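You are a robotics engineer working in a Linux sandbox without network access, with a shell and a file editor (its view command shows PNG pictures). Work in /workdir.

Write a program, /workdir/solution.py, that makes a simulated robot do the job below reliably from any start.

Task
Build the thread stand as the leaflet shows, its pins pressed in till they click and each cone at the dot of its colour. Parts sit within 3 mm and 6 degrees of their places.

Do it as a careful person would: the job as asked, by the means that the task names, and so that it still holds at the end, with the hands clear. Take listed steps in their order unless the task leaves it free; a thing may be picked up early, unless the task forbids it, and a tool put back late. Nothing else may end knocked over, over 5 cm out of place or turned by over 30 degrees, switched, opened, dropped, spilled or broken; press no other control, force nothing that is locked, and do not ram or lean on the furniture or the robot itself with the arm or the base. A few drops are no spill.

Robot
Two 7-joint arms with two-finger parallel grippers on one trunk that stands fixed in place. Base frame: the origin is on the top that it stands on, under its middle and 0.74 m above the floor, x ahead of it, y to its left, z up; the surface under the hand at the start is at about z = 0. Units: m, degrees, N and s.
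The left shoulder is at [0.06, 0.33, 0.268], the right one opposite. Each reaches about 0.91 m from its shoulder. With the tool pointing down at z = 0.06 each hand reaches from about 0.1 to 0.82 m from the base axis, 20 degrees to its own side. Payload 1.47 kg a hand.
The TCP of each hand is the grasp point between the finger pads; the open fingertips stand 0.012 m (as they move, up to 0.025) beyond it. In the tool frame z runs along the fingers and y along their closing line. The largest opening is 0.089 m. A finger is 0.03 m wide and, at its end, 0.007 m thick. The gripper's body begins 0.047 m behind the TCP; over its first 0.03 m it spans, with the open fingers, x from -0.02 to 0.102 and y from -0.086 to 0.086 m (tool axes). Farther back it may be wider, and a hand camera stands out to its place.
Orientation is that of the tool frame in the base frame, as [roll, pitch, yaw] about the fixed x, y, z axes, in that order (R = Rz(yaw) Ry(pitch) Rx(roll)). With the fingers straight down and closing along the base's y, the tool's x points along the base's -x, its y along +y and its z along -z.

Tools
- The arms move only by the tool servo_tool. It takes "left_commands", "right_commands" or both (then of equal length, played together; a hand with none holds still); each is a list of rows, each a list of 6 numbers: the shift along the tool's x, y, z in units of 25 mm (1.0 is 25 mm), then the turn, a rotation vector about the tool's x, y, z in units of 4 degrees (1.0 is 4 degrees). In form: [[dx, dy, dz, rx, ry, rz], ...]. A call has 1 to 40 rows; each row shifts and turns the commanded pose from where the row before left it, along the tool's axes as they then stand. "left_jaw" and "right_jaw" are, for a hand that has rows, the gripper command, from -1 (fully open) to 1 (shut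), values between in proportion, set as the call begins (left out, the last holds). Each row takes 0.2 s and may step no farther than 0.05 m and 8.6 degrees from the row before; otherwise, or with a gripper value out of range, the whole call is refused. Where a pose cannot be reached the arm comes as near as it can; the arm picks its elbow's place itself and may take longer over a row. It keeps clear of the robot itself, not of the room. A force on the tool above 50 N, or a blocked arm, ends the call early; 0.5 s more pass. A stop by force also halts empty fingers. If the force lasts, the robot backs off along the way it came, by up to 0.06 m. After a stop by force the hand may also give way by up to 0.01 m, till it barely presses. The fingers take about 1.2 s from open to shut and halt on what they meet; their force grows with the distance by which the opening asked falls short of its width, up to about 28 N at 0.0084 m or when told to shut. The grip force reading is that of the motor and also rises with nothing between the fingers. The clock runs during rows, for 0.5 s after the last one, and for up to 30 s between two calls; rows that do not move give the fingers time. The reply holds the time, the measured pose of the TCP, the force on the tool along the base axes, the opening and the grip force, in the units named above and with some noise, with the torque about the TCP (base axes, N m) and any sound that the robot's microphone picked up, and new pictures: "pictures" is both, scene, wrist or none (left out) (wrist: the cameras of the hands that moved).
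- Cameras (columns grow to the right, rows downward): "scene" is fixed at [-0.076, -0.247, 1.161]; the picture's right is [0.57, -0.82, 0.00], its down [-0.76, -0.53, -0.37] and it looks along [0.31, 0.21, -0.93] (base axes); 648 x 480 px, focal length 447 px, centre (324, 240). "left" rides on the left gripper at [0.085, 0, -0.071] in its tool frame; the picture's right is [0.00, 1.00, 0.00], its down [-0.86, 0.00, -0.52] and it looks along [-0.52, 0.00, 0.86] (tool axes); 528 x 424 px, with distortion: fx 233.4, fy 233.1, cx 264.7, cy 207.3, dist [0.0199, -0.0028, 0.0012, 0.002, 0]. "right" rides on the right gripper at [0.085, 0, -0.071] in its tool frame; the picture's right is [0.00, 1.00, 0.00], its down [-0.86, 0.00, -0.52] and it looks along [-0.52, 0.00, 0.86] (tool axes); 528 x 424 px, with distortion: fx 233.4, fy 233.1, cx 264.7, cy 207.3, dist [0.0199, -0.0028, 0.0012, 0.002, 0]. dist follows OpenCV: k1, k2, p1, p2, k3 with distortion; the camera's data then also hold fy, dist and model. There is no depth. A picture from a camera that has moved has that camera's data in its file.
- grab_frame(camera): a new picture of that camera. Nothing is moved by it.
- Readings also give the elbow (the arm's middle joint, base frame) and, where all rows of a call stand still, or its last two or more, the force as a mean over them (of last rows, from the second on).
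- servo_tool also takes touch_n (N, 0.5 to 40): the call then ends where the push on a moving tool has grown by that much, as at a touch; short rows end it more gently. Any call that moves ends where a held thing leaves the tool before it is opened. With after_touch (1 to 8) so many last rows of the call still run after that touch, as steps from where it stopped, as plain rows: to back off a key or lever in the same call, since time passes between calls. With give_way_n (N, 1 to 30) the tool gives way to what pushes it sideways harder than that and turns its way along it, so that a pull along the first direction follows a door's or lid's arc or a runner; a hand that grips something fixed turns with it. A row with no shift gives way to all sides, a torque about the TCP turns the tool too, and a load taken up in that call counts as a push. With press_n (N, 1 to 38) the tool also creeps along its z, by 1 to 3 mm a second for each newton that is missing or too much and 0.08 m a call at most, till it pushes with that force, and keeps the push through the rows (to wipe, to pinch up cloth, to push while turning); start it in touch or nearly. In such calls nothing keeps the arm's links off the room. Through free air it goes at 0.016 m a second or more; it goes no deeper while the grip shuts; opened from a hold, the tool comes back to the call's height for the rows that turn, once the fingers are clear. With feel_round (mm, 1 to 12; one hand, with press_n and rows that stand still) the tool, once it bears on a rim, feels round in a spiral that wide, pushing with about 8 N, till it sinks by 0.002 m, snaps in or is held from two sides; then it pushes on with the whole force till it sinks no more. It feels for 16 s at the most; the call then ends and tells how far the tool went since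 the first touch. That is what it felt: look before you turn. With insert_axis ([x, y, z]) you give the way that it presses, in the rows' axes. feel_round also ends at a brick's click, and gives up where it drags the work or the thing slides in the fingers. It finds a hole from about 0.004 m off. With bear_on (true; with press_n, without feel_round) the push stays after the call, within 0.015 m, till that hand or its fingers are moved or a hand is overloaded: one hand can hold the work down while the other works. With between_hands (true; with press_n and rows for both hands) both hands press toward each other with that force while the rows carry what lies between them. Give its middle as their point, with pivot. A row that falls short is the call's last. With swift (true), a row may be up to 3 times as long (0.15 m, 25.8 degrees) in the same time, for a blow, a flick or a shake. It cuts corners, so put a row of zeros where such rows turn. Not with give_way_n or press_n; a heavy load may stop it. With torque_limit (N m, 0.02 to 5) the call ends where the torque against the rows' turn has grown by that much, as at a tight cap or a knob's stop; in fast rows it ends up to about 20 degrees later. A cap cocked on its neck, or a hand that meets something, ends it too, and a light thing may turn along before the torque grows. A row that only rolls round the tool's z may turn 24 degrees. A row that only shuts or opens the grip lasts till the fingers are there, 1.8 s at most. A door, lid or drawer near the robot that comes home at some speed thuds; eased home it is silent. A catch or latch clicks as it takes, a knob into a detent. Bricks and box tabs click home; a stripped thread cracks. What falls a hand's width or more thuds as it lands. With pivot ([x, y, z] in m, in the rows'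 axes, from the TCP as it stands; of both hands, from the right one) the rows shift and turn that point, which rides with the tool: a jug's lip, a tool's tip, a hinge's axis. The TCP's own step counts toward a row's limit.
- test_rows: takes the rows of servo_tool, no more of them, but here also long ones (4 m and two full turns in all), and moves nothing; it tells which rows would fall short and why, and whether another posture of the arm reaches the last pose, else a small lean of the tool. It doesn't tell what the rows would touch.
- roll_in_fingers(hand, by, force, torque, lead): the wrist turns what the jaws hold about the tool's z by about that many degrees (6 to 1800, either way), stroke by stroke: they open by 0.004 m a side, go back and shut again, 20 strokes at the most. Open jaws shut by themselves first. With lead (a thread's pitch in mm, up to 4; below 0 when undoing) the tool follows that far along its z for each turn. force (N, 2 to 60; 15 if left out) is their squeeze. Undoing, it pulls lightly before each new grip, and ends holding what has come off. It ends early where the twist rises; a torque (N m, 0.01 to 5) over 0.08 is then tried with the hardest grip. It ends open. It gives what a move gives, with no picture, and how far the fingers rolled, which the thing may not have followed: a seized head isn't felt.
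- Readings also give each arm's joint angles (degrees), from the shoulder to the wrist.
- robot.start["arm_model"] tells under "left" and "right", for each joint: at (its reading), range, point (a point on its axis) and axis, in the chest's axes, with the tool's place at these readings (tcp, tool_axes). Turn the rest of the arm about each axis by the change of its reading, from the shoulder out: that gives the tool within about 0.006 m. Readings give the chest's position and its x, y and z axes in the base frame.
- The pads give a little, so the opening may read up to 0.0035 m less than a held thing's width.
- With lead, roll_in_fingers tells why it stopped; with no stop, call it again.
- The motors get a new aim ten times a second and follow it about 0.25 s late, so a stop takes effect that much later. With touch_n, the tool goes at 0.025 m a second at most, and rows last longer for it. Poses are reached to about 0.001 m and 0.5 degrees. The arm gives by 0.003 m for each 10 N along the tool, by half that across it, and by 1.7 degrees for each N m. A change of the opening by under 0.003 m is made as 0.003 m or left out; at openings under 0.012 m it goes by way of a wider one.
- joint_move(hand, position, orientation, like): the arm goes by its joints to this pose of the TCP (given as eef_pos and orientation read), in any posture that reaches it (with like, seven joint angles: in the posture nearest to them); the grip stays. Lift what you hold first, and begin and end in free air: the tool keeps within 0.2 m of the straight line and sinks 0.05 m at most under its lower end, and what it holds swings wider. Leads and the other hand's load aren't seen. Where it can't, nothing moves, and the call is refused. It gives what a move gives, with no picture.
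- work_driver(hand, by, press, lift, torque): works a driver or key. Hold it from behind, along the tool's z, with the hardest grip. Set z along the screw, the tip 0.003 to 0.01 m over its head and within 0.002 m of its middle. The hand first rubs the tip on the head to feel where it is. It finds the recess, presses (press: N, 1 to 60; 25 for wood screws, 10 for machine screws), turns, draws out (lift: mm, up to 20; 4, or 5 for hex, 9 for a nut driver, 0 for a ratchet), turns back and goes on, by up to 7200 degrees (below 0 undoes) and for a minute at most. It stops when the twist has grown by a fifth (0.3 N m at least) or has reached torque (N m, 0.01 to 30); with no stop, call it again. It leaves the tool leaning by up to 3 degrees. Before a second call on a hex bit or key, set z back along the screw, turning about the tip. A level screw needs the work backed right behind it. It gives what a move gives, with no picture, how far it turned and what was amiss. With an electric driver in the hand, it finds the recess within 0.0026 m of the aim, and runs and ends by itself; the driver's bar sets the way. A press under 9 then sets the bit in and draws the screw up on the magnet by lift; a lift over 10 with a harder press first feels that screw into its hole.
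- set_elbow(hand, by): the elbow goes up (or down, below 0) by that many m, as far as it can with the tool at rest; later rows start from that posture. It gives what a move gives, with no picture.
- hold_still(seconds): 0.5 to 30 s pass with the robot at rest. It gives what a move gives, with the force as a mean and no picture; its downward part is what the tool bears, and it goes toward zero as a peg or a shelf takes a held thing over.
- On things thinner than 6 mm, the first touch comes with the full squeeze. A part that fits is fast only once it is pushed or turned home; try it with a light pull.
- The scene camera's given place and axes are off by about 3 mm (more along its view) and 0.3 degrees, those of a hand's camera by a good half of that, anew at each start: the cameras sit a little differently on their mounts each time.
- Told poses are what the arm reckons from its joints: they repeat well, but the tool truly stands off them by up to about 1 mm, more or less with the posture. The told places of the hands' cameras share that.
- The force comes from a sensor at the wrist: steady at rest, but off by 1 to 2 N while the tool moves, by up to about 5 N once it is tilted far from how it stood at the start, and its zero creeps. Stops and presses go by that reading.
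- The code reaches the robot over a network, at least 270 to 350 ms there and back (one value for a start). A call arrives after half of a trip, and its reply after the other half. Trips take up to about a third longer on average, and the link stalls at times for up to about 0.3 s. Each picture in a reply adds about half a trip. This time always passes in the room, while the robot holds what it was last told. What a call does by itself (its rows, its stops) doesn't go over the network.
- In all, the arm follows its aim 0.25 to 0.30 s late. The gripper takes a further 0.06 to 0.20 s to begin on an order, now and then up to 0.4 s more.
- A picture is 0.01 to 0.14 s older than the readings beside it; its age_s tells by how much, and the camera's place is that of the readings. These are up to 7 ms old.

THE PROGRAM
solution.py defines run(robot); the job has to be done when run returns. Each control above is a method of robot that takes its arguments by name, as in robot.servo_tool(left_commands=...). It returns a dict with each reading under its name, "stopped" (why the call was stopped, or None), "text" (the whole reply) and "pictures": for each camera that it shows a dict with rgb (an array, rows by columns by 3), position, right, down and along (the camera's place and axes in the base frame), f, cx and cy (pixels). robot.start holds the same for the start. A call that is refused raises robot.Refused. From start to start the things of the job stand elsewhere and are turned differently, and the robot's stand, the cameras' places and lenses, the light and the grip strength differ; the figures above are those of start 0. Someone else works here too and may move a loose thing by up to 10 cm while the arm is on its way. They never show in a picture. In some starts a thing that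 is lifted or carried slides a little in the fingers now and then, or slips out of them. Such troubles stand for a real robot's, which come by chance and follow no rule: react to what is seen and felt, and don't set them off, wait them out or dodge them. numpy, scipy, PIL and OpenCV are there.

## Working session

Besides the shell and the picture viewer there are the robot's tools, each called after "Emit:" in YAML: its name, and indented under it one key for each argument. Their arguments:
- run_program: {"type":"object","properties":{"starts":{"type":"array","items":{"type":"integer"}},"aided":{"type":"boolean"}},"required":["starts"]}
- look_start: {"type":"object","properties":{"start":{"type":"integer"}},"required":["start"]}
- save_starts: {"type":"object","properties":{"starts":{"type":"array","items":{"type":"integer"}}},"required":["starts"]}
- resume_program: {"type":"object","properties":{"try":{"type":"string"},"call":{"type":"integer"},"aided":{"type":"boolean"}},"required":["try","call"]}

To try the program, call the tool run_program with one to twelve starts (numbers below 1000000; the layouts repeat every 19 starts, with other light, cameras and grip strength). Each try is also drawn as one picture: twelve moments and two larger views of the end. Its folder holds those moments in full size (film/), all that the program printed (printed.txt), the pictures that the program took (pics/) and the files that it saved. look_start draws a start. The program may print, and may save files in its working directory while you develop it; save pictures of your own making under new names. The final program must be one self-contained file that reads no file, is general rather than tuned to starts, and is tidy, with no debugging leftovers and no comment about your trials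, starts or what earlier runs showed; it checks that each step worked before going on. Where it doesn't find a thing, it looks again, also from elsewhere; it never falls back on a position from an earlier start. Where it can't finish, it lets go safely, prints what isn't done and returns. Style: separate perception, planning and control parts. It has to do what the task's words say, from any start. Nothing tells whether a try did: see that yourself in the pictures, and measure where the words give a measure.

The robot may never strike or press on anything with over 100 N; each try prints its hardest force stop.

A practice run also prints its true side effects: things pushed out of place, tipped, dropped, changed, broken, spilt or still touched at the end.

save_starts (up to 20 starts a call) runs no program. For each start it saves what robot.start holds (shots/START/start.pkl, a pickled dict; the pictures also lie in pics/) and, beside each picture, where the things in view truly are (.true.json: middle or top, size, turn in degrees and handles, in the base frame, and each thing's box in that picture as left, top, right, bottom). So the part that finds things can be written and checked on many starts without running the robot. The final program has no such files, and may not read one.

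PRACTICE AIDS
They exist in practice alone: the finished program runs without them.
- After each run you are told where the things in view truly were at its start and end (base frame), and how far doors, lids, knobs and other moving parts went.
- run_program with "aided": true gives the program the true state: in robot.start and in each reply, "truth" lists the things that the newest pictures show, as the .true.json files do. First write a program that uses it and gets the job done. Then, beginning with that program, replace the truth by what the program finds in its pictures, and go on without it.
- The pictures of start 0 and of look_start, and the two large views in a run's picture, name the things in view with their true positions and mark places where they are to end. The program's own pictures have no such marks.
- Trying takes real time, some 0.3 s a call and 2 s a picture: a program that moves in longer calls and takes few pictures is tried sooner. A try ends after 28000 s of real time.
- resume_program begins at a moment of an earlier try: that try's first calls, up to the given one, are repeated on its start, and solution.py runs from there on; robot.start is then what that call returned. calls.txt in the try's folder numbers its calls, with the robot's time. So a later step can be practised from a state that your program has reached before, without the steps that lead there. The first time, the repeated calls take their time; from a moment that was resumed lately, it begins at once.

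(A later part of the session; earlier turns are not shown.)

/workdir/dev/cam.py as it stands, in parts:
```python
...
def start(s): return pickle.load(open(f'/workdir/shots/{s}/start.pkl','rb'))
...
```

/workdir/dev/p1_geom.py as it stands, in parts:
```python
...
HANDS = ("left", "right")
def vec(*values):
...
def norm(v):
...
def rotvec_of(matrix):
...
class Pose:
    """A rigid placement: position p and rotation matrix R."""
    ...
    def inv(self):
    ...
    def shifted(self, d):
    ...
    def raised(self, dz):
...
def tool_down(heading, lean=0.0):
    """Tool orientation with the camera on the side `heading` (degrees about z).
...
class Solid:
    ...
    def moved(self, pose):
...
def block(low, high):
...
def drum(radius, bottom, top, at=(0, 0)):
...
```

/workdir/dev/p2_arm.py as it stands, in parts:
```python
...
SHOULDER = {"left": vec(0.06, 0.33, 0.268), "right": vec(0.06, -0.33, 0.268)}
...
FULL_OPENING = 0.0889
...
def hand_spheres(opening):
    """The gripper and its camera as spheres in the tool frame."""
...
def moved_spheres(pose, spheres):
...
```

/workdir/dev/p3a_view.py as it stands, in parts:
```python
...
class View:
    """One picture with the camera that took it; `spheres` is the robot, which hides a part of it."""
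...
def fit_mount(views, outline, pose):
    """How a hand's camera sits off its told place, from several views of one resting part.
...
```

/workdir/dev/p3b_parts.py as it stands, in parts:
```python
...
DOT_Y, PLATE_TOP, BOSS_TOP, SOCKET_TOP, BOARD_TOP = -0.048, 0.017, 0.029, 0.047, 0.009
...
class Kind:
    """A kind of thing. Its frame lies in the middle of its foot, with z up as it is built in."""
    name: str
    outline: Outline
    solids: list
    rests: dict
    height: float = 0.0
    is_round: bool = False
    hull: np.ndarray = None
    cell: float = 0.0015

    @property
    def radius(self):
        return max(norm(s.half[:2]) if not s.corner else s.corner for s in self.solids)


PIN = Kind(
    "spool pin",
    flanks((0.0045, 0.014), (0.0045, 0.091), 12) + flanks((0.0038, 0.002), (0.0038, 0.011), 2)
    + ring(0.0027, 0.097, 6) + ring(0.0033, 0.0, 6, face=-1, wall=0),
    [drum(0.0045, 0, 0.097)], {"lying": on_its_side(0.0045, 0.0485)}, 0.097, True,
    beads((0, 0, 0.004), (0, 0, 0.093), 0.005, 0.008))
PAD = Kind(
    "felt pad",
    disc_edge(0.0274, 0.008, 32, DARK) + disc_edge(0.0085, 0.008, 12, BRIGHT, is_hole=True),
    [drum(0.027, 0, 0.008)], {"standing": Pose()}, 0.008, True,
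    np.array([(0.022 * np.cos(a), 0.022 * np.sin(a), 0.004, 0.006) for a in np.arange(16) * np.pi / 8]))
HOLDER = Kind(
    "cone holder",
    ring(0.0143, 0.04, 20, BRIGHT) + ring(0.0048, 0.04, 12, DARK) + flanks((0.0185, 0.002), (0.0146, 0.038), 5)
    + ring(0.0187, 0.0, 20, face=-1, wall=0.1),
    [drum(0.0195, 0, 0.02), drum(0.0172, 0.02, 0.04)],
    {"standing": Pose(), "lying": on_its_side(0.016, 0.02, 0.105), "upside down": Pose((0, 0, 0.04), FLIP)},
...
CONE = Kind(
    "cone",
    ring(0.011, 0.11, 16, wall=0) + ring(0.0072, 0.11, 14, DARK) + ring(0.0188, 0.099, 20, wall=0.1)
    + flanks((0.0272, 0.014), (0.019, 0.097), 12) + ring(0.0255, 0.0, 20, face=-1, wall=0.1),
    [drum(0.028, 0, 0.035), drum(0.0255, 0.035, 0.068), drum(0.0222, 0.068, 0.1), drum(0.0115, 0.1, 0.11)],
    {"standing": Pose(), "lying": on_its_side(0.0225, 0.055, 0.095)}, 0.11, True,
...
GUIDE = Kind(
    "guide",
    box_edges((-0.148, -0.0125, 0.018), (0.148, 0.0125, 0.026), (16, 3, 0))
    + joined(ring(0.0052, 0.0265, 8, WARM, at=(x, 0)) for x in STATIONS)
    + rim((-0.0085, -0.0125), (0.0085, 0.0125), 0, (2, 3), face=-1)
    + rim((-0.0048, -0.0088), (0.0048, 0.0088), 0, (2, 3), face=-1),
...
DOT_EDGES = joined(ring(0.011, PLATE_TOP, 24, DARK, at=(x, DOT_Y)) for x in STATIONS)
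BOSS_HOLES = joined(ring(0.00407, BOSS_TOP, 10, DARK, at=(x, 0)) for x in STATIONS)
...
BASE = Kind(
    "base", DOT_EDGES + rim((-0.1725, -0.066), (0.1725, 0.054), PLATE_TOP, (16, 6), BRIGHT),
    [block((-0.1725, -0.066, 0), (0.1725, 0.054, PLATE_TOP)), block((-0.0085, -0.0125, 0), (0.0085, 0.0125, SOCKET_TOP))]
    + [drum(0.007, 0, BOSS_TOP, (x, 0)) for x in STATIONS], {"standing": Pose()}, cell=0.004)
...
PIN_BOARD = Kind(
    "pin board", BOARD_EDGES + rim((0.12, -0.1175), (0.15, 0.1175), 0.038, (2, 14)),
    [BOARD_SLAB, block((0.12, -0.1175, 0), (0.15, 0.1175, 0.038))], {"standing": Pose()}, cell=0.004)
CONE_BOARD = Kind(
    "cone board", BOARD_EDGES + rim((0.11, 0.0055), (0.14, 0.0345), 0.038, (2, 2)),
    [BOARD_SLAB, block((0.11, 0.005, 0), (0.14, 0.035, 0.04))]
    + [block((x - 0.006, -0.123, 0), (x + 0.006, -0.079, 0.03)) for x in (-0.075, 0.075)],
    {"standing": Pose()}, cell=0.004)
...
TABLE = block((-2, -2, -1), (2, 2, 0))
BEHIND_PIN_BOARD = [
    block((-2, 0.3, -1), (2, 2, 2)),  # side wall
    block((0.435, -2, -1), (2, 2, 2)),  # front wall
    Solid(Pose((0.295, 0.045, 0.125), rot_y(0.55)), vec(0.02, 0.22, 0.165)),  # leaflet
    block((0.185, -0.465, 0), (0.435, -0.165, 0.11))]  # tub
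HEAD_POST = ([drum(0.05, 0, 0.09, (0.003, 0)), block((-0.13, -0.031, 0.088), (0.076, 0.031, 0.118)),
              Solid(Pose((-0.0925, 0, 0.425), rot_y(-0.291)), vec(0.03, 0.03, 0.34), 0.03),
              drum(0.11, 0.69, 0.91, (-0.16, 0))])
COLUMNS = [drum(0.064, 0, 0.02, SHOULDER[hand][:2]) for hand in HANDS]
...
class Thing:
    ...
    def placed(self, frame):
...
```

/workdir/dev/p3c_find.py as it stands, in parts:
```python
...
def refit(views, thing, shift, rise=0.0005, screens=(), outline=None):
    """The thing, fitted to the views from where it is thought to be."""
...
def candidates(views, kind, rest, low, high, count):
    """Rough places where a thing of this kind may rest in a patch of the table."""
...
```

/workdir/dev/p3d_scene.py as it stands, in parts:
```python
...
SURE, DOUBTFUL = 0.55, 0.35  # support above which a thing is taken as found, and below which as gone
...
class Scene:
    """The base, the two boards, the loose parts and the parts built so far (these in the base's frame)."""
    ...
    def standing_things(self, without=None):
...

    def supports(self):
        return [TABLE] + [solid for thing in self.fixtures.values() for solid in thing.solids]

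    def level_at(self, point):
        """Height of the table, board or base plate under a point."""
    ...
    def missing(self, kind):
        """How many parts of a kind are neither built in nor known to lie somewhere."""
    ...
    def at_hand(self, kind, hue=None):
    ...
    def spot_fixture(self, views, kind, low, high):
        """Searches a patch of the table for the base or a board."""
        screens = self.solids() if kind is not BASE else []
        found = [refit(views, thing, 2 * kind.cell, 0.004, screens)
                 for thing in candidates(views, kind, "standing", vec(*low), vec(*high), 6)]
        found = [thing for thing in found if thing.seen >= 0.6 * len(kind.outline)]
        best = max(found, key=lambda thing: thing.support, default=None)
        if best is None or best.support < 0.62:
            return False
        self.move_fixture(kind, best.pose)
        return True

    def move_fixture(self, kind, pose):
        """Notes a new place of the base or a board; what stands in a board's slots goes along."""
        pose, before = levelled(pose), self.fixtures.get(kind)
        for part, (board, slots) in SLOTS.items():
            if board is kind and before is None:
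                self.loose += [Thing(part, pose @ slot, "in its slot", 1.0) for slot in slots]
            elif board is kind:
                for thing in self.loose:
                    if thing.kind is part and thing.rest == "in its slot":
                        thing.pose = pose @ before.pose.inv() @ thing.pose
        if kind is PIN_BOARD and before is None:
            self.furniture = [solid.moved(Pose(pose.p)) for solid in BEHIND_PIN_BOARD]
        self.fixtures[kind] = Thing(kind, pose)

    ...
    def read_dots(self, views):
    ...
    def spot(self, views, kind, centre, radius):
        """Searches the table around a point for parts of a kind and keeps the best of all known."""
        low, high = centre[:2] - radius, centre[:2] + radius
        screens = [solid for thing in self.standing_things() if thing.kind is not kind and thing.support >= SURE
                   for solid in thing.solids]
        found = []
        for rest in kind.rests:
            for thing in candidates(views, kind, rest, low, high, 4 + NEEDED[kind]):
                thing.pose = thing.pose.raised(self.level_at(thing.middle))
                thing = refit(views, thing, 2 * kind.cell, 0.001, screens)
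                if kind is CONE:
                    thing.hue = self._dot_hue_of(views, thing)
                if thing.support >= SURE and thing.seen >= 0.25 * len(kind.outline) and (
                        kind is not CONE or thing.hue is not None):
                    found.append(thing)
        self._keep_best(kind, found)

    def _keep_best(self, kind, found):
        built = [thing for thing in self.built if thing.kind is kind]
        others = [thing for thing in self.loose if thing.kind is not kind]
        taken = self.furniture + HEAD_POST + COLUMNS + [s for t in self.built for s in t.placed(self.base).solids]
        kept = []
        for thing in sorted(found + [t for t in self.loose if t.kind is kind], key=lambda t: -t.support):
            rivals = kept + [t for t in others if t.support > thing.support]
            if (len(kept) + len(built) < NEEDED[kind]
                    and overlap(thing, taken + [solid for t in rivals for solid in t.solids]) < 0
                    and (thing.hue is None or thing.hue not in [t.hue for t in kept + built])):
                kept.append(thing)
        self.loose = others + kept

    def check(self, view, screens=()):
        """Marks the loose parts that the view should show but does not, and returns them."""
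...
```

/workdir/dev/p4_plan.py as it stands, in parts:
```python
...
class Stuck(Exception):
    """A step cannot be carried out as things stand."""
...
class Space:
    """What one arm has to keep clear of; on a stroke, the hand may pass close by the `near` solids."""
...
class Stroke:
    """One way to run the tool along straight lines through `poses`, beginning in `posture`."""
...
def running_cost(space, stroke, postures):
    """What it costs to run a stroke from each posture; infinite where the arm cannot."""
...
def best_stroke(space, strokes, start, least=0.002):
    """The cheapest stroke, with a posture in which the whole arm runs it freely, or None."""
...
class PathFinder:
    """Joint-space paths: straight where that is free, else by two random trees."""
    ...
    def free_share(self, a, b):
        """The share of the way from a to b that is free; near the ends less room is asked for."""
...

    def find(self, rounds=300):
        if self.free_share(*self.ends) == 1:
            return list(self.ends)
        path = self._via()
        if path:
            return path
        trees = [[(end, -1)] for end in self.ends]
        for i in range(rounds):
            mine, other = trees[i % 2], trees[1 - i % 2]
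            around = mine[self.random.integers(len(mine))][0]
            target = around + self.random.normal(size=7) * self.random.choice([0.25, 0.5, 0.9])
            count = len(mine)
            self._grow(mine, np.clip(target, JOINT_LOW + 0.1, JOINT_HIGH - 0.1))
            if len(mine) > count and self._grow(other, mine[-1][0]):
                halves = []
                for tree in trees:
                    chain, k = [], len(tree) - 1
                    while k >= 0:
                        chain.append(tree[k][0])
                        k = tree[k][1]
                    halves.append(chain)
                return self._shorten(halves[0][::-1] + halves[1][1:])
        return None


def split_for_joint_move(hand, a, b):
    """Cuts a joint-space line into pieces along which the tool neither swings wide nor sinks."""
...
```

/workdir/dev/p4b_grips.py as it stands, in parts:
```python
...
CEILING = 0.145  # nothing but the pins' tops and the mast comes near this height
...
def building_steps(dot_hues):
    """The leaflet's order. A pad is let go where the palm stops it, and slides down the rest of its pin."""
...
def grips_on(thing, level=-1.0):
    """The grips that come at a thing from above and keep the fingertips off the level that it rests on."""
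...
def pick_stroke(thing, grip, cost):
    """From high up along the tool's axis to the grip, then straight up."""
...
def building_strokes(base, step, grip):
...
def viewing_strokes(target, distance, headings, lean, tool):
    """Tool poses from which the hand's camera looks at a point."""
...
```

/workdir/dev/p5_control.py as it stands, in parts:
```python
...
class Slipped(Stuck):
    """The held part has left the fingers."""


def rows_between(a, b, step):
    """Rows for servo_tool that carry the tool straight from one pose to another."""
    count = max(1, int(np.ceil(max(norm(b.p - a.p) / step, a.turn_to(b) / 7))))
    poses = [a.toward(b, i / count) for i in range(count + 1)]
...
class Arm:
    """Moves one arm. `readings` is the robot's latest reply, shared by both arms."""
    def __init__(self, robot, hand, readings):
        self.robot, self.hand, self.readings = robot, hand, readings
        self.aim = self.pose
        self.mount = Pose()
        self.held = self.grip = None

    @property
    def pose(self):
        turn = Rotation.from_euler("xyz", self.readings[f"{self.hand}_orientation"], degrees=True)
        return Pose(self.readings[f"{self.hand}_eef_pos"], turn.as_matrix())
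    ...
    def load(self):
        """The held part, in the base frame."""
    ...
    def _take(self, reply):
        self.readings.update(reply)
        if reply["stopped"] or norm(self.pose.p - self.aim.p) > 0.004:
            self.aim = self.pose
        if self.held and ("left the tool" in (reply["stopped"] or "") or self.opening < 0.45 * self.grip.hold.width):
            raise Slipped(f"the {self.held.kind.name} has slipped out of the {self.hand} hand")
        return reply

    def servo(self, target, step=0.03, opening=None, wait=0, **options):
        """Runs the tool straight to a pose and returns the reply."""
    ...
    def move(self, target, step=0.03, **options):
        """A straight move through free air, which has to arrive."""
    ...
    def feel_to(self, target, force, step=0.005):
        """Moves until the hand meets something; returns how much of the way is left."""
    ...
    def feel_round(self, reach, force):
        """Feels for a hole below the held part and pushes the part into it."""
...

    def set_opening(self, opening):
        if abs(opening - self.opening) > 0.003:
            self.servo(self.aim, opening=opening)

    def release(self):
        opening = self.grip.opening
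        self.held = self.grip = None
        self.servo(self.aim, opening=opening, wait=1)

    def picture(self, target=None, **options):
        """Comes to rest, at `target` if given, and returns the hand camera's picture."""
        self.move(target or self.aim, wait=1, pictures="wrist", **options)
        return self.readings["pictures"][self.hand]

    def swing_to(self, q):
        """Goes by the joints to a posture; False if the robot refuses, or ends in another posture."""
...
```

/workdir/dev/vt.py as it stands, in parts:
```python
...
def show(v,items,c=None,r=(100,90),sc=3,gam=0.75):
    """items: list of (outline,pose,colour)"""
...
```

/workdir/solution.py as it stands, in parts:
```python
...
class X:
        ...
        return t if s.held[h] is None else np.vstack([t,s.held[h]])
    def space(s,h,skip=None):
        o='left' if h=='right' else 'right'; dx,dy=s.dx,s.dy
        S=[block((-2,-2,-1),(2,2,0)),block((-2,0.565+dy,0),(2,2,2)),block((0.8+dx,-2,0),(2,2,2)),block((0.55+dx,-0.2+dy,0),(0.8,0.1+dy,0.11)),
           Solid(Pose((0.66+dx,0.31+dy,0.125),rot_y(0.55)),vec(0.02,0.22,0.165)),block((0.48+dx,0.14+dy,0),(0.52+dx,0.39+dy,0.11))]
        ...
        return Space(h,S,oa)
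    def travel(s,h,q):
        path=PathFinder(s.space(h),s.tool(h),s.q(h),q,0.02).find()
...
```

```bash
cd /workdir/dev; cat > p5b_crew.py <<'E'
# =====================================================================================
# Control: both arms in the scene
# =====================================================================================

ALL_HEADINGS = range(0, 360, 30)


class Crew:
    """Takes the arms to where they are needed, clear of the scene and of each other."""

    def __init__(self, robot, scene):
        readings = dict(robot.start)
        self.arms = [Arm(robot, hand, readings) for hand in HANDS]
        self.scene = scene
        self.unseen = []
        self.random = np.random.default_rng(0)

    def other(self, arm):
        return self.arms[arm is self.arms[0]]

    def nearest_first(self, point):
        return sorted(self.arms, key=lambda arm: norm(point[:2] - SHOULDER[arm.hand][:2]))

    def space(self, arm, near=(), without=None, also=(), other_arm=None):
        """The room for an arm. Its hand may pass close by the things `near`; `without` is left out."""
        things = [thing for thing in self.scene.standing_things(without) if thing not in near]
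        solids = [solid for thing in things for solid in thing.solids]
        solids += self.scene.furniture + self.unseen + HEAD_POST + COLUMNS + list(also)
        close = self.scene.supports() + [solid for thing in near for solid in thing.solids]
        return Space(arm.hand, solids, close, self.other(arm).spheres() if other_arm is None else other_arm)

    def travel(self, arm, posture):
        for attempt in range(4):
            path = PathFinder(self.space(arm), arm.hull(), arm.q, posture, self.random).find(attempt == 0)
            if path and all(arm.swing_to(q) for a, b in zip(path, path[1:])
                            for q in split_for_joint_move(arm.hand, a, b)):
                return
        raise Stuck(f"the {arm.hand} arm finds no way")

    def begin(self, arm, stroke, space):
        """Takes the arm to the beginning of a stroke, and makes sure that it can run it from there."""
        self.travel(arm, stroke.posture)
        if np.isinf(running_cost(space, stroke, arm.q[None])[0]):
            raise Stuck(f"the {arm.hand} arm has come to a posture that does not serve")

    def make_room(self, arm, point):
        """Takes the other arm out of the way of this one's work at a point."""
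        other = self.other(arm)
        shoulder, spheres = SHOULDER[other.hand], other.spheres()
        zone = drum(np.clip(norm((point - shoulder)[:2]) - 0.16, 0.02, 0.24), 0, 0.62, point[:2])
        if (zone.distance(spheres[:, :3]) > spheres[:, 3]).all():
            return
        spots = [shoulder + vec(0.36 * np.cos(a), 0.36 * np.sin(a), 0.12) for a in np.radians(range(-80, 81, 20))]
        strokes = [Stroke([Pose(spot, tool_down(heading))], other.hull(), 10 * max(0.5 - norm((spot - point)[:2]), 0))
                   for spot in spots for heading in range(0, 360, 60)]
        for also in ([zone], []):
            stroke = best_stroke(self.space(other, also=also), strokes, other.q, 0.02)
            if stroke:
                return self.travel(other, stroke.posture)

    def view(self, picture, mount=None):
        return View(picture, np.vstack([arm.spheres(loaded=False) for arm in self.arms]), mount)

    def look(self, arm, target=None, **options):
        return self.view(arm.picture(target, **options), arm.mount)

    def look_at(self, arm, point, distance, headings=ALL_HEADINGS, leans=(28, 10)):
        """A view of a point from above, or None if the hand cannot get to one."""
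        self.make_room(arm, point)
        opening = None if arm.held else FULL_OPENING
        hull = arm.hull() if arm.held else hand_spheres(FULL_OPENING)
        strokes = [replace(stroke, cost=1.5 * k) for k, lean in enumerate(leans)
                   for stroke in viewing_strokes(point, distance, headings, lean, hull)]
        stroke = best_stroke(self.space(arm), strokes, arm.q, 0.012)
        if stroke is None:
            return None
        self.travel(arm, stroke.posture)
        return self.look(arm, opening=opening)

    def views_of(self, point, offsets, distance=0.34):
        """Views of places around a point, by the nearer free hand or else by the other."""
        for arm in sorted(self.nearest_first(point), key=lambda arm: arm.held is not None):
            views = [self.look_at(arm, vec(point[0] + dx, point[1] + dy, 0), distance) for dx, dy in offsets]
            if any(views):
                return [view for view in views if view]
        return []

    def rise(self):
        """Lifts any hand that is down among the things straight up."""
        for arm in self.arms:
            lowest = (moved_spheres(arm.pose, arm.hull()) @ vec(0, 0, 1, -1)).min()
            if lowest < CEILING - 0.02:
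                arm.feel_to(arm.aim.raised(CEILING - lowest), 30)


E
cat > p6_survey.py <<'E'
# =====================================================================================
# The job: looking around
# =====================================================================================

SEARCH_PATCHES = {PIN_BOARD: ((0.22, 0.05), (0.48, 0.58)), CONE_BOARD: ((0.22, -0.62), (0.48, -0.1)),
                  BASE: ((0.12, -0.32), (0.48, 0.28))}
SCANS = {PIN_BOARD: ((PAD, HOLDER), ((-0.03, 0), (0.05, 0.15), (0.05, -0.05))),
         CONE_BOARD: ((CONE, GUIDE), ((-0.11, -0.1), (-0.11, 0.12), (0.04, 0)))}


class Survey:
    """Finds out where things are, at the start and whenever one is not where it was."""

    def __init__(self, crew):
        self.crew, self.scene = crew, crew.scene

    def take_stock(self, first_pictures):
        crew, scene = self.crew, self.scene
        wall = (crew.arms[0].spheres() @ vec(0, 1, 0, 1)).max() + 0.012
        crew.unseen = [block((0.2, -1, 0), (1, 1, 0.22)), block((0.52, -1, 0), (1, 1, 0.29)),
                       block((-2, wall, -1), (2, 2, 2))]
        views = [crew.view(first_pictures[hand]) for hand in HANDS if hand in first_pictures]
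        for kind, (low, high) in SEARCH_PATCHES.items():
            self.find_fixture(kind, vec(*low), vec(*high), views)
            crew.unseen = crew.unseen[:1]
        crew.unseen = [block((0.1, -1, 0), (1, 1, 0.12))]
        for arm in crew.arms:
            self.calibrate(arm)
        for board, (kinds, offsets) in SCANS.items():
            middle = scene.fixtures[board].pose.p
            views = crew.views_of(middle, offsets)
            self.adjust_board(board, views)
            for kind in kinds if views else ():
                scene.spot(views, kind, middle - vec(0.07, 0, 0), 0.33)
        for board, (kinds, _) in SCANS.items():
            for kind in kinds:
                self.hunt(kind, scene.fixtures[board].pose.p, lambda: scene.missing(kind) <= 0)
        crew.unseen = []

    def find_fixture(self, kind, low, high, views):
        """Looks for the base or a board in the views so far, then from more places over its patch."""
        if any(self.scene.spot_fixture([view], kind, low, high) for view in views[::-1]):
            return
        middle = (low + high) / 2
        for offset in ((0, 0), (0, -0.12), (0, 0.12), (-0.08, 0), (0.06, -0.06), (0.06, 0.06)):
            for view in self.crew.views_of(middle, [offset], 0.45):
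                views.append(view)
                if self.scene.spot_fixture([view], kind, low, high):
                    return
        raise Stuck(f"the {kind.name} is nowhere to be seen")

    def adjust_board(self, kind, views):
        if views:
            board = refit(views, self.scene.fixtures[kind], 0.006, 0.001, self.scene.solids())
            if board.support >= SURE:
                self.scene.move_fixture(kind, board.pose)

    def calibrate(self, arm):
        """Learns how the hand's camera sits on its mount by looking at the base from all sides."""
        scene = self.scene
        for _ in range(3):
            yaw, middle = np.degrees(scene.base.yaw), scene.base @ vec(0, -0.03, PLATE_TOP)
            views = [self.crew.look_at(arm, middle, distance, [yaw + side + k for k in (-20, 0, 20)], (lean, 15))
                     for side, lean, distance in ((0, 28, 0.25), (90, 0, 0.27), (180, 28, 0.25), (270, 0, 0.27))]
            views = [view for view in views if view]
            mount, fit = fit_mount(views, DOT_EDGES + BOSS_HOLES, scene.base)
            if len(views) > 1 and fit.support >= SURE:
                arm.mount = mount
                scene.move_fixture(BASE, fit.pose)
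                scene.read_dots(views)
                if scene.dot_hues:
                    return
            self.find_base()
        raise Stuck(f"the {arm.hand} camera does not make out the base's dots")

    def find_base(self):
        middle = self.scene.base.p[:2]
        self.find_fixture(BASE, middle - 0.16, middle + 0.16, [])

    def hunt(self, kind, point, found, reach=1.0):
        """Searches the table for parts of a kind, outwards from a point, until found() holds."""
        board = self.scene.fixtures[PIN_BOARD].pose.p
        grid = [board + vec(x, y, 0) for x in (-0.24, -0.06, 0.12) for y in np.arange(0.16, -1.0, -0.18)]
        spots = [spot for spot in grid if norm((spot - point)[:2]) < reach]
        for spot in [point] + sorted(spots, key=lambda spot: norm((spot - point)[:2])):
            if found():
                return
            views = self.crew.views_of(spot, ((0.03, -0.04), (-0.03, 0.04)), 0.3)
            if views:
                self.scene.spot(views, kind, spot, 0.2)


E
cat > p7_job.py <<'E'
# =====================================================================================
# The job: building
# =====================================================================================

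ATTEMPTS = 8
TOUCH = 5  # N
PIN_PUSHES = (14, 26, 38)  # N, one after the other until the pin clicks


class Builder:
    """Carries out the steps one by one, and tries a step anew where it fails."""

    def __init__(self, robot):
        self.scene = Scene()
        self.crew = Crew(robot, self.scene)
        self.survey = Survey(self.crew)
        self.lost = []

    def carry_out(self, step):
        for attempt in range(ATTEMPTS):
            try:
                self.look_for_lost()
                arm = next((arm for arm in self.crew.arms if arm.held), None) or self.fetch(step, attempt)
                self.build_in(arm, step)
                print(f"{step}: done")
                return
            except Stuck as trouble:
                print(f"{step}: {trouble}")
                self.recover(trouble)
        raise Stuck(f"{ATTEMPTS} attempts at the {step} have failed")

    def recover(self, trouble):
        for _ in range(3):
            try:
                if isinstance(trouble, Slipped):
                    self.note_slip(trouble.arm)
                return self.crew.rise()
            except Stuck as further:
                trouble = further

    def note_slip(self, arm):
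        """A part that slips right over its slot may be back in it; any other has to be looked for."""
        thing, point = arm.held, arm.load.middle
        arm.release()
        if thing.rest == "in its slot" and norm((point - thing.middle)[:2]) < 0.01:
            self.scene.loose.append(thing)
        else:
            self.lost.append((thing.kind, point))

    def note_gone(self, thing):
        thing.support = 0.0
        self.lost.append((thing.kind, thing.middle))

    def look_for_lost(self):
        while self.lost:
            kind, point = self.lost.pop()
            self.survey.hunt(kind, point, lambda: self.scene.missing(kind) <= 0, 0.3)

    # ---- taking a part

    def fetch(self, step, attempt):
        scene, station = self.scene, self.scene.base @ step.pose().p
        self.survey.hunt(step.kind, station, lambda: scene.at_hand(step.kind, step.hue))
        things = sorted(scene.at_hand(step.kind, step.hue), key=lambda thing: norm(thing.middle - station))
        if not things:
            raise Stuck(f"no {step.kind.name} is to be seen")
        thing = things[attempt // 2 % len(things)]
        for arm in self.crew.nearest_first(thing.middle):
            self.crew.make_room(arm, thing.middle)
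            space = self.crew.space(arm, near=[thing])
            stroke = best_stroke(space, self.picking_strokes(thing), arm.q)
            if stroke:
                self.crew.begin(arm, stroke, space)
                self.take(arm, thing, stroke.grip)
                return arm
        raise Stuck(f"neither hand can get at the {thing.kind.name}")

    def picking_strokes(self, thing):
        grips = [grip for grip in grips_on(thing, self.scene.level_at(thing.middle)) if grip.is_final]
        return [pick_stroke(thing, grip, grip.hold.cost + grip.lean / 12 + grip.tilt / 30) for grip in grips]

    def sight(self, views, thing):
        """Fits a loose part to close views; raises if it, or anything else in view, is not where it was."""
        for gone in self.scene.check(views[-1]):
            self.note_gone(gone)
        in_slot = thing.rest == "in its slot"
        seen = refit(views, thing, 0.001 if in_slot else 0.004, screens=self.scene.solids(thing))
        if seen.support >= DOUBTFUL:
            thing.pose = seen.pose
        elif not in_slot and thing.support:
            self.note_gone(thing)
        if self.lost:
            raise Stuck(f"a {self.lost[0][0].name} is not where it was")

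    def take(self, arm, thing, grip):
        """From the beginning of a picking stroke: looks twice, grips, and lifts."""
        views = [self.crew.look(arm, opening=grip.opening)]
        self.sight(views, thing)
        at = thing.pose @ grip.pose
        views.append(self.crew.look(arm, at.shifted(-0.055 * at.axis), step=0.02))
        self.sight(views, thing)
        _, at, lifted = pick_stroke(thing, grip, 0).poses
        if arm.feel_to(at, TOUCH) > 0.004:
            arm.move(at.shifted(-0.06 * at.axis))
            self.note_gone(thing)
            raise Stuck(f"the fingers met something on their way to the {thing.kind.name}")
        self.close_on(arm, thing, grip)
        self.scene.loose.remove(thing)
        arm.move(lifted, step=0.02)

    def close_on(self, arm, thing, grip):
        width = grip.hold.width
        arm.servo(arm.aim, opening=width - 0.005 if thing.kind is PAD else 0.0, wait=2)
        if not 0.75 * width - 0.002 < arm.opening < width + 0.008:
            arm.servo(arm.aim, opening=grip.opening, wait=1)
            self.note_gone(thing)
            raise Stuck(f"the fingers did not close on the {thing.kind.name}")
        off = (thing.pose @ grip.pose).inv() @ arm.pose.p
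        arm.held, arm.grip = thing, replace(grip, pose=grip.pose @ Pose(off * vec(1, 0, 1)))

    # ---- building it in

    def sight_base(self, views, arm):
        """The base's pose as close views show it; raises if it has to be found anew."""
        seen = self.scene.sight_base(views, arm.load.solids if arm.held else ())
        if seen.seen < 30:
            return self.scene.base
        if seen.support < DOUBTFUL:
            self.crew.rise()
            self.survey.find_base()
            raise Stuck("the base was not where it had been")
        self.scene.move_fixture(BASE, seen.pose)
        return seen.pose

    def build_in(self, arm, step):
        crew, scene = self.crew, self.scene
        crew.make_room(arm, scene.base @ step.pose().p)
        space = crew.space(arm, near=[thing for thing in scene.built if abs(thing.pose.p[0] - step.x) < 0.02])
        stroke = best_stroke(space, building_strokes(scene.base, step, arm.grip), arm.q)
        if stroke is None:
            raise Stuck(f"the {arm.hand} hand cannot get to the place")
        seat = scene.base.inv() @ stroke.poses[1] @ arm.grip.pose.inv()
        crew.begin(arm, stroke, space)
        depth, views = step.mouth - step.seat - step.drop, []
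        for height in (None, 0.012):
            views.append(crew.look(arm, height and at.raised(depth + height), step=0.015))
            at = self.sight_base(views, arm) @ seat @ arm.grip.pose
        arm.move(at.raised(depth + 0.006))
        self.insert(arm, step, at, depth)
        thing = replace(arm.held, pose=seat.raised(-step.drop), rest="standing")
        arm.release()
        clear = arm.aim.shifted(-0.06 * arm.aim.axis)
        views = [crew.look(arm, clear, step=0.015)]
        views.append(crew.look(arm, clear.raised(max(CEILING + 0.03 - clear.p[2], 0.02))))
        self.verify(arm, thing, views)

    def insert(self, arm, step, at, depth):
        """Lowers the held part onto its counterpart, feeling for the way in where it does not drop in."""
        left = arm.feel_to(at.raised(-0.002), TOUCH) - 0.002
        if left > depth - 0.004:
            arm.feel_round(5, 10)
            left = arm.pose.p[2] - at.p[2]
            if left > depth - 0.004:
                raise Stuck("it does not go in")
        if step.kind is PIN:
            self.press_home(arm)
        elif left > 0.003:
            if arm.feel_to(arm.aim.raised(-left - 0.002), 12) > 0.006:
                raise Stuck("it does not go all the way down")

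    def press_home(self, arm):
        for force in PIN_PUSHES:
            if arm.heard_click:
                return
            arm.feel_to(arm.aim.raised(-0.025), force, 0.003)
        if not arm.heard_click:
            raise Stuck("the pin does not click")

    def verify(self, arm, thing, views):
        scene = self.scene
        base = scene.sight_base(views, thing.placed(scene.base).solids)
        base = base.pose if base.support >= DOUBTFUL else scene.base
        seen = refit(views, thing.placed(base), 0.002, 0.002, scene.solids())
        scene.built.append(thing)


def run(robot):
    builder = Builder(robot)
    steps = None
    try:
        builder.survey.take_stock(robot.start["pictures"])
        steps = building_steps(builder.scene.dot_hues)
        while steps:
            builder.carry_out(steps[0])
            steps.pop(0)
        print("The thread stand is built.")
    except Stuck as trouble:
        print(f"Giving up: {trouble}. Not done: {', '.join(map(str, steps)) if steps else 'all steps'}.")
E
python3 - <<'E'
s=open('p5_control.py').read()
s=s.replace('''    """The held part has left the fingers."""
''','''    """The held part has left the fingers."""

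    def __init__(self, arm):
        super().__init__(f"the {arm.held.kind.name} has slipped out of the {arm.hand} hand")
        self.arm = arm
''').replace('''raise Slipped(f"the {self.held.kind.name} has slipped out of the {self.hand} hand")''','raise Slipped(self)')
s=s.replace('''        self.held = self.grip = None

    @property
    def pose''','''        self.held = self.grip = None
        self.heard_click = False

    @property
    def pose''')
s=s.replace('''        self.readings.update(reply)
''','''        self.readings.update(reply)
        self.heard_click |= any(line.startswith("heard") and ("snap" in line or "click" in line)
                                for line in reply["text"].splitlines())
''')
a=s.index('    def set_opening'); b=s.index('    def release')
s=s[:a]+s[b:]
open('p5_control.py','w').write(s)
s=open('p7_job.py').read()
s=s.replace('''        left = arm.feel_to(at.raised(-0.002), TOUCH) - 0.002
''','''        arm.heard_click = False
        left = arm.feel_to(at.raised(-0.002), TOUCH) - 0.002
''')
s=s.replace("near=[thing for thing in scene.built if abs(thing.pose.p[0] - step.x) < 0.02])","near=[thing for thing in scene.built if abs(thing.pose.p[0] - step.x) < 0.02])")
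open('p7_job.py','w').write(s)
s=open('p4_plan.py').read()
s=s.replace('''    def find(self, rounds=300):
        if self.free_share(*self.ends) == 1:''','''    def find(self, straight=True, rounds=300):
        if straight and self.free_share(*self.ends) == 1:''')
open('p4_plan.py','w').write(s)
s=open('p5b_crew.py').read()
a=s.index('    def space('); b=s.index('    def travel(')
s=s[:a]+'''    def space(self, arm, near=(), also=(), other_arm=None):
        """The room for an arm. Its hand may pass close by the things `near`."""
        scene = self.scene
        solids = scene.solids(*near) + scene.furniture + self.unseen + HEAD_POST + COLUMNS + list(also)
        close = scene.supports() + [solid for thing in near for solid in scene.in_place(thing).solids]
        return Space(arm.hand, solids, close, self.other(arm).spheres() if other_arm is None else other_arm)

'''+s[b:]
open('p5b_crew.py','w').write(s)
s=open('p3d_scene.py').read()
a=s.index('    @property\n    def boards'); b=s.index('    def supports')
s=s[:a]+'''    def in_place(self, thing):
        return thing.placed(self.base) if thing in self.built else thing

    def solids(self, *left_out):
        """The solids of all loose and built parts."""
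        return [solid for thing in self.loose + self.built if thing not in left_out
                for solid in self.in_place(thing).solids]

'''+s[b:]
s=s.replace('''        screens = [solid for thing in self.standing_things() if thing.kind is not kind and thing.support >= SURE
                   for solid in thing.solids]
''','''        screens = self.solids(*[thing for thing in self.loose if thing.kind is kind or thing.support < SURE])
''')
s=s.replace("[s for t in self.built for s in t.placed(self.base).solids]","self.solids(*self.loose)")
open('p3d_scene.py','w').write(s)
E
cat > dbg.py <<'E'

# ---------------- dev wrapper ----------------
import pickle as _pk, time as _tm, traceback as _tb
_run=run
class _Rec:
    def __init__(s,r): s._r=r; s.Refused=r.Refused; s.start=r.start; s.log=[('start',{},s._strip(r.start))]; s.t=0
    def _strip(s,r):
        r=dict(r); r['pictures']={k:{a:b for a,b in v.items() if a!='rgb'} for k,v in (r.get('pictures') or {}).items()}; return r
    def __getattr__(s,n):
        def f(**k):
            try: r=getattr(s._r,n)(**k)
            except s.Refused as e:
                s.log.append((n,k,str(e))); print('   REFUSED',n,e); raise
            s.log.append((n,k,s._strip(r))); return r
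        return f
def run(robot):
    r=_Rec(robot); t=_tm.process_time()
    try: _run(r)
    except Exception: _tb.print_exc(); print(_tb.format_exc())
    finally: _pk.dump(r.log,open('log.pkl','wb')); print('calls',len(r.log),'cpu',round(_tm.process_time()-t))
E
cat > mk.sh <<'E'
cd /workdir/dev
cat p0_head.py p1_geom.py p2_arm.py p3a_view.py p3b_parts.py p3c_find.py p3d_scene.py p4_plan.py p4b_grips.py p5_control.py p5b_crew.py p6_survey.py p7_job.py > final.py
if [ "$1" = final ]; then cp final.py ../solution.py; else cat final.py dbg.py $1 > ../solution.py; fi
python3 -m pyflakes final.py 2>/dev/null; python3 -c "import final"
E
cat > p0_head.py <<'E'
"""Builds the thread stand: pins, felt pads, cone holders, cones, mast and guide.

Perception fits edge models of the parts to the hand cameras' pictures. Planning picks grips,
postures and paths that keep clear of the scene. Control runs them by feel, and checks each step.
"""
E
sh mk.sh; cd ..; cat > /tmp/a.py <<'E'
import sys,pickle,time,json; sys.path.insert(0,'/workdir/dev')
from final import *
np.set_printoptions(suppress=True,linewidth=160,precision=3)
for s in range(19):
    class R: start=pickle.load(open(f'/workdir/shots/{s}/start.pkl','rb'))
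    o=[]
    for kind,(lo,hi) in SEARCH_PATCHES.items():
        for h in HANDS:
            sc=Scene(); cr=Crew(R,sc); v=cr.view(R.start['pictures'][h])
            F=[refit([v],t,0.008,0.004) for t in candidates([v],kind,'standing',vec(*lo),vec(*hi),6)]
            F=sorted([t for t in F if t.seen>=0.6*len(kind.outline)],key=lambda t:-t.support)
            if F and F[0].support>0.45: o.append(f"{kind.name[:3]}-{h[0]} {F[0].pose.p[:2]} {np.degrees(F[0].pose.yaw):.0f} {F[0].support:.2f}/{F[0].seen}")
    print(s,' | '.join(o))
E
python3 /tmp/a.py
```

```text
0 pin-l [0.365 0.264] -0 0.74/84
1 pin-l [0.366 0.212] -0 0.71/80 | pin-r [0.363 0.212] -0 0.69/73 | bas-r [ 0.302 -0.098] -17 0.91/94
2 pin-l [0.368 0.265] 0 0.75/82 | bas-l [ 0.281 -0.074] 139 0.95/88
3 pin-l [0.315 0.216] 0 0.76/82 | pin-r [0.379 0.214] 0 0.51/73 | bas-l [ 0.278 -0.049] -18 0.89/90 | bas-r [ 0.277 -0.05 ] -18 0.90/86
4 pin-l [0.363 0.464] 0 0.72/78 | pin-r [0.422 0.459] -0 0.53/64 | con-r [ 0.362 -0.206] -0 0.71/51
5 pin-l [0.366 0.264] -0 0.73/84 | bas-r [0.457 0.009] 13 0.48/140
6 pin-l [0.365 0.218] 0 0.81/104 | bas-l [ 0.272 -0.12 ] 79 0.92/102 | bas-r [ 0.271 -0.121] 79 0.94/107
7 pin-l [0.365 0.313] -0 0.77/88 | pin-r [0.401 0.314] -0 0.53/67 | con-r [ 0.362 -0.356] -0 0.72/49 | bas-l [0.423 0.093] -158 0.47/140 | bas-r [0.422 0.099] -157 0.51/140
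8 pin-l [0.365 0.463] -0 0.78/104 | con-r [ 0.365 -0.204] -0 0.68/52 | bas-l [0.292 0.081] 160 0.88/91 | bas-r [0.293 0.085] 160 0.90/96
9 pin-l [0.373 0.466] -0 0.72/84
10 pin-l [0.311 0.312] -0 0.74/78
11 pin-l [0.374 0.215] -0 0.67/97 | con-r [ 0.363 -0.453] -0 0.77/52
12 pin-l [0.314 0.312] -0 0.71/77
13 pin-l [0.373 0.163] 0 0.74/86 | pin-r [0.365 0.163] -0 0.74/81 | con-r [ 0.36  -0.503] -0 0.65/57 | bas-l [ 0.317 -0.173] -90 0.90/94 | bas-r [ 0.315 -0.171] -90 0.90/140
14 pin-l [0.374 0.315] -0 0.77/84 | con-r [ 0.357 -0.345] 3 0.83/48 | bas-l [0.317 0.054] -47 0.67/94 | bas-r [ 0.248 -0.016] 133 0.88/89
15 pin-l [0.367 0.466] -0 0.80/104 | con-r [ 0.368 -0.205] -0 0.59/48 | bas-l [0.294 0.098] 171 0.91/92
16 pin-l [0.364 0.164] 0 0.78/86 | bas-l [ 0.349 -0.181] -95 0.71/93 | bas-r [ 0.252 -0.172] 85 0.94/117
17 pin-l [0.366 0.162] 0 0.72/78 | con-r [ 0.364 -0.505] 2 0.65/54 | bas-r [ 0.319 -0.122] 16 0.83/99
18 pin-l [0.314 0.215] 0 0.69/78
```

```bash
cd /workdir/dev; python3 - <<'E'
s=open('p3d_scene.py').read()
a=s.index('        screens = self.solids() if kind'); b=s.index('    def move_fixture')
s=s[:a]+'''        found = [refit([view], thing, 2 * kind.cell, 0.004, self.solids())
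                 for view in views for thing in candidates([view], kind, "standing", low, high, 6)]
        found = [thing for thing in found if thing.seen >= 0.6 * len(kind.outline)]
        best = max(found, key=lambda thing: thing.support, default=None)
        if best is None or best.support < (0.8 if kind is BASE else 0.62):
            return False
        self.move_fixture(kind, best.pose)
        return True

    def furnish(self):
        """Places the walls, the leaflet and the tub, which stand around the pin board."""
        self.furniture = [solid.moved(Pose(self.fixtures[PIN_BOARD].pose.p)) for solid in AROUND_PIN_BOARD]

'''+s[b:]
s=s.replace('''        if kind is PIN_BOARD and before is None:
            self.furniture = [solid.moved(Pose(pose.p)) for solid in BEHIND_PIN_BOARD]
''','')
open('p3d_scene.py','w').write(s)
s=open('p3b_parts.py').read().replace('BEHIND_PIN_BOARD','AROUND_PIN_BOARD'); open('p3b_parts.py','w').write(s)
s=open('p6_survey.py').read()
s=s.replace('''            crew.unseen = crew.unseen[:1]
''','''            scene.furnish()
            crew.unseen = crew.unseen[:1]
''').replace('''            self.adjust_board(board, views)
''','''            self.adjust_board(board, views)
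            scene.furnish()
''').replace("if any(self.scene.spot_fixture([view], kind, low, high) for view in views[::-1]):","if self.scene.spot_fixture(views, kind, low, high):")
s=s.replace("len(views) > 1 and fit.support >= SURE","len(views) > 1 and fit.support >= 0.72")
open('p6_survey.py','w').write(s)
E
cat > trace.py <<'E'
np.set_printoptions(suppress=True,linewidth=160,precision=1)
def _wrap(owner,name,show):
    f=getattr(owner,name) if not isinstance(owner,dict) else owner[name]
    def g(*a,**k):
        r=f(*a,**k)
        try:
            m=show(r,*a,**k)
            if m: print('   .',_now(),name,m)
        except Exception as e: print('   . show',name,repr(e))
        return r
    if isinstance(owner,dict): owner[name]=g
    else: setattr(owner,name,g)
_R=[None]
_init=_Rec.__init__
def _i(s,r): _init(s,r); _R[0]=s
_Rec.__init__=_i
def _now(): return f'#{len(_R[0].log)-1}'
def _t(t): return f'{t.kind.name}/{t.rest[:2]} {t.middle*1e3} s{t.support:.2f}/{t.seen}'
_wrap(globals(),'fit_mount',lambda r,v,*a: f'{len(v)} views {r[0].p*1e3} {rotvec_of(r[0].R)*1e3} s{r[1].support:.2f} base {r[1].pose.p*1e3}')
_wrap(Scene,'spot',lambda r,s,v,kind,*a: '; '.join(_t(t) for t in s.loose if t.kind is kind))
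_wrap(Scene,'spot_fixture',lambda r,s,v,kind,*a: f'{kind.name} {r and s.fixtures[kind].pose.p*1e3}')
_wrap(Scene,'sight_base',lambda r,s,*a: f'{(s.base.inv()@r.pose.p)*1e3} s{r.support:.2f}/{r.seen}')
_wrap(Arm,'feel_to',lambda r,a,t,f,*x: f'{f}N left {r*1e3:.1f} z {a.pose.p[2]:.4f} F{a.readings[a.hand+"_force"]} w{a.opening} click {a.heard_click}')
_wrap(Arm,'feel_round',lambda r,a,*x: ' | '.join(l for l in a.readings['text'].splitlines() if 'since' in l or l.startswith(('stopped','heard'))))
_wrap(Builder,'close_on',lambda r,b,a,t,g: f'{a.hand} w{a.opening} lean {g.lean:.0f} tilt {g.tilt:.0f} hold {g.hold.point}')
_refit=refit
def refit(views,thing,*a,**k):
    import sys
    r=_refit(views,thing,*a,**k)
    if sys._getframe(1).f_code.co_name in ('sight','verify','adjust_board','sight_load'): print('   .',_now(),sys._getframe(1).f_code.co_name,_t(r),'d',(r.middle-thing.middle)*1e3)
    return r
E
sh mk.sh trace.py
```

```text
(no output)
```

Emit:
run_program:
  starts: [7,17]
  aided: true

```text
start 7: the program ran to its end; ended at 630 s after 309 calls; force stops 0; side effects: cs blue is still touched; picture: runs/011_start7/film.png
truly, at the start (base frame, m): thread stand base middle [0.246, 0.03, 0.024], turned -157.0 degrees; felt pad middle [0.245, 0.37, 0.013], turned -90.0 degrees; cone holder middle [0.497, 0.489, 0.02], turned 92.0 degrees; blue overlocking cone middle [0.226, -0.355, 0.064], turned -154.0 degrees; felt pad middle [0.245, 0.26, 0.013], turned -90.0 degrees; cone holder middle [0.42, 0.348, 0.029], turned -90.0 degrees; green overlocking cone middle [0.375, -0.365, 0.064], turned -90.0 degrees; felt pad middle [0.333, 0.37, 0.013], turned -90.0 degrees; cone holder middle [0.42, 0.281, 0.029], turned -90.0 degrees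; red overlocking cone middle [0.265, -0.265, 0.064], turned -90.0 degrees; felt pad middle [0.333, 0.26, 0.013], turned -90.0 degrees; cone holder middle [0.42, 0.214, 0.029], turned -90.0 degrees; yellow overlocking cone middle [0.354, -0.267, 0.064], turned 132.0 degrees; guide mast middle [0.49, -0.335, 0.109], turned -90.0 degrees; thread guide middle [0.365, -0.456, 0.023], turned 0.0 degrees; spool pin middle [0.5, 0.415, 0.057], turned -90.0 degrees
truly, at the end (base frame, m): thread stand base middle [0.246, 0.03, 0.024], turned -157.0 degrees; felt pad middle [0.124, -0.028, 0.021], turned -125.0 degrees; cone holder middle [0.123, -0.028, 0.049], turned 13.0 degrees; blue overlocking cone middle [0.587, -0.171, 0.431], turned -79.0 degrees; felt pad middle [0.3, 0.045, 0.021], turned -167.0 degrees; cone holder middle [0.197, 0.003, 0.049], turned -148.0 degrees; green overlocking cone middle [0.375, -0.365, 0.064], turned -90.0 degrees; felt pad middle [0.197, 0.003, 0.021], turned -151.0 degrees; cone holder middle [0.299, 0.046, 0.049], turned -128.0 degrees; red overlocking cone middle [0.265, -0.265, 0.064], turned -90.0 degrees; felt pad middle [0.374, 0.077, 0.021], turned -126.0 degrees; cone holder middle [0.372, 0.076, 0.049], turned -127.0 degrees; yellow overlocking cone middle [0.354, -0.267, 0.064], turned 132.0 degrees; guide mast middle [0.49, -0.335, 0.109], turned -90.0 degrees; thread guide middle [0.365, -0.456, 0.023], turned 0.0 degrees; spool pin middle [0.123, -0.028, 0.065], turned 152.0 degrees
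70 sight cone/st [ 225.5 -355.6   65.3] s0.81/164 d [0.1 0.  0.1]
   . #271 feel_to 5N left -0.1 z 0.1042 F[-0.3, 1.1, -0.4] w0.0597 click False
   . #272 close_on right w0.0433 lean 0 tilt 0 hold (0, 0, 0.082)
   REFUSED joint_move it found no way there; nothing moved
   REFUSED joint_move it found no way there; nothing moved
   REFUSED joint_move it found no way there; nothing moved
   REFUSED joint_move it found no way there; nothing moved
cone 1: the right arm finds no way
   REFUSED joint_move it found no way there; nothing moved
   REFUSED joint_move it found no way there; nothing moved
   REFUSED joint_move it found no way there; nothing moved
   REFUSED joint_move it found no way there; nothing moved
cone 1: the right arm finds no way
   REFUSED joint_move it found no way there; nothing moved
   REFUSED joint_move it found no way there; nothing moved
   REFUSED joint_move it found no way there; nothing moved
   REFUSED joint_move it found no way there; nothing moved
cone 1: the right arm finds no way
   REFUSED joint_move it found no way there; nothing moved
   REFUSED joint_move it found no way there; nothing moved
   REFUSED joint_move it found no way there; nothing moved
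   REFUSED joint_move it found no way there; nothing moved
cone 1: the right arm finds no way
   REFUSED joint_move it found no way there; nothing moved
   REFUSED joint_move it found no way there; nothing moved
   REFUSED joint_move it found no way there; nothing moved
   REFUSED joint_move it found no way there; nothing moved
cone 1: the right arm finds no way
   REFUSED joint_move it found no way there; nothing moved
   REFUSED joint_move it found no way there; nothing moved
   REFUSED joint_move it found no way there; nothing moved
   REFUSED joint_move it found no way there; nothing moved
cone 1: the right arm finds no way
   REFUSED joint_move it found no way there; nothing moved
   REFUSED joint_move it found no way there; nothing moved
   REFUSED joint_move it found no way there; nothing moved
   REFUSED joint_move it found no way there; nothing moved
cone 1: the right arm finds no way
   REFUSED joint_move it found no way there; nothing moved
   REFUSED joint_move it found no way there; nothing moved
   REFUSED joint_move it found no way there; nothing moved
   REFUSED joint_move it found no way there; nothing moved
cone 1: the right arm finds no way
Giving up: 8 attempts at the cone 1 have failed. Not done: cone 1, cone 2, cone 3, cone 4, mast, guide.
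calls 310 cpu 29

start 17: the program ran to its end; ended at 120 s after 50 calls; force stops 0; side effects: none; picture: runs/011_start17/film.png
truly, at the start (base frame, m): thread stand base middle [0.318, -0.128, 0.024], turned 16.0 degrees; felt pad middle [0.245, 0.217, 0.013], turned -90.0 degrees; cone holder middle [0.435, 0.395, 0.02], turned -145.0 degrees; blue overlocking cone middle [0.258, -0.547, 0.064], turned -50.0 degrees; felt pad middle [0.245, 0.107, 0.013], turned -90.0 degrees; cone holder middle [0.42, 0.196, 0.029], turned -90.0 degrees; green overlocking cone middle [0.371, -0.514, 0.064], turned -88.0 degrees; felt pad middle [0.333, 0.218, 0.013], turned -90.0 degrees; cone holder middle [0.42, 0.129, 0.029], turned -90.0 degrees; red overlocking cone middle [0.257, -0.419, 0.064], turned -88.0 degrees; felt pad middle [0.333, 0.108, 0.013], turned -90.0 degrees; cone holder middle [0.42, 0.062, 0.029], turned -90.0 degrees; yellow overlocking cone middle [0.406, -0.415, 0.064], turned -175.0 degrees; guide mast middle [0.484, -0.48, 0.109], turned -88.0 degrees; thread guide middle [0.365, -0.606, 0.023], turned 2.0 degrees; spool pin middle [0.499, 0.264, 0.057], turned -90.0 degrees
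truly, at the end (base frame, m): thread stand base middle [0.318, -0.128, 0.024], turned 16.0 degrees; felt pad middle [0.245, 0.217, 0.013], turned -90.0 degrees; cone holder middle [0.435, 0.395, 0.02], turned -145.0 degrees; blue overlocking cone middle [0.258, -0.547, 0.064], turned -50.0 degrees; felt pad middle [0.245, 0.107, 0.013], turned -90.0 degrees; cone holder middle [0.42, 0.196, 0.029], turned -90.0 degrees; green overlocking cone middle [0.371, -0.514, 0.064], turned -88.0 degrees; felt pad middle [0.333, 0.218, 0.013], turned -90.0 degrees; cone holder middle [0.42, 0.129, 0.029], turned -90.0 degrees; red overlocking cone middle [0.257, -0.419, 0.064], turned -88.0 degrees; felt pad middle [0.333, 0.108, 0.013], turned -90.0 degrees; cone holder middle [0.42, 0.062, 0.029], turned -90.0 degrees; yellow overlocking cone middle [0.406, -0.415, 0.064], turned -175.0 degrees; guide mast middle [0.484, -0.48, 0.109], turned -88.0 degrees; thread guide middle [0.365, -0.606, 0.023], turned 2.0 degrees; spool pin middle [0.499, 0.264, 0.057], turned -90.0 degrees
   . #0 spot_fixture pin board [365.5 161.7   0. ]
   . #0 spot_fixture cone board [ 364.2 -505.2    0. ]
   . #0 spot_fixture base [ 318.7 -121.6    0. ]
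   . #12 fit_mount 4 views [ 0.6 -0.1 -1.3] [-0.3  1.6 -0.4] s0.97 base [ 317.1 -122.7    0.5]
   . #12 spot_fixture base False
   . #16 spot_fixture base [ 318.6 -124.5    0. ]
   . #29 fit_mount 4 views [ 0.5 -0.3 -0.8] [-0.3  2.2  0.1] s0.97 base [ 317.1 -122.7   -0.1]
   . #29 spot_fixture base False
   . #33 spot_fixture base [ 318.6 -124.8    0. ]
   . #46 fit_mount 4 views [ 0.3 -0.1 -0.9] [ 0.4  2.7 -1.4] s0.96 base [ 317.1 -122.8    0. ]
   . #46 spot_fixture base False
   . #50 spot_fixture base [ 318.9 -124.8    0. ]
Giving up: the left camera does not make out the base's dots. Not done: all steps.
calls 51 cpu 4
```

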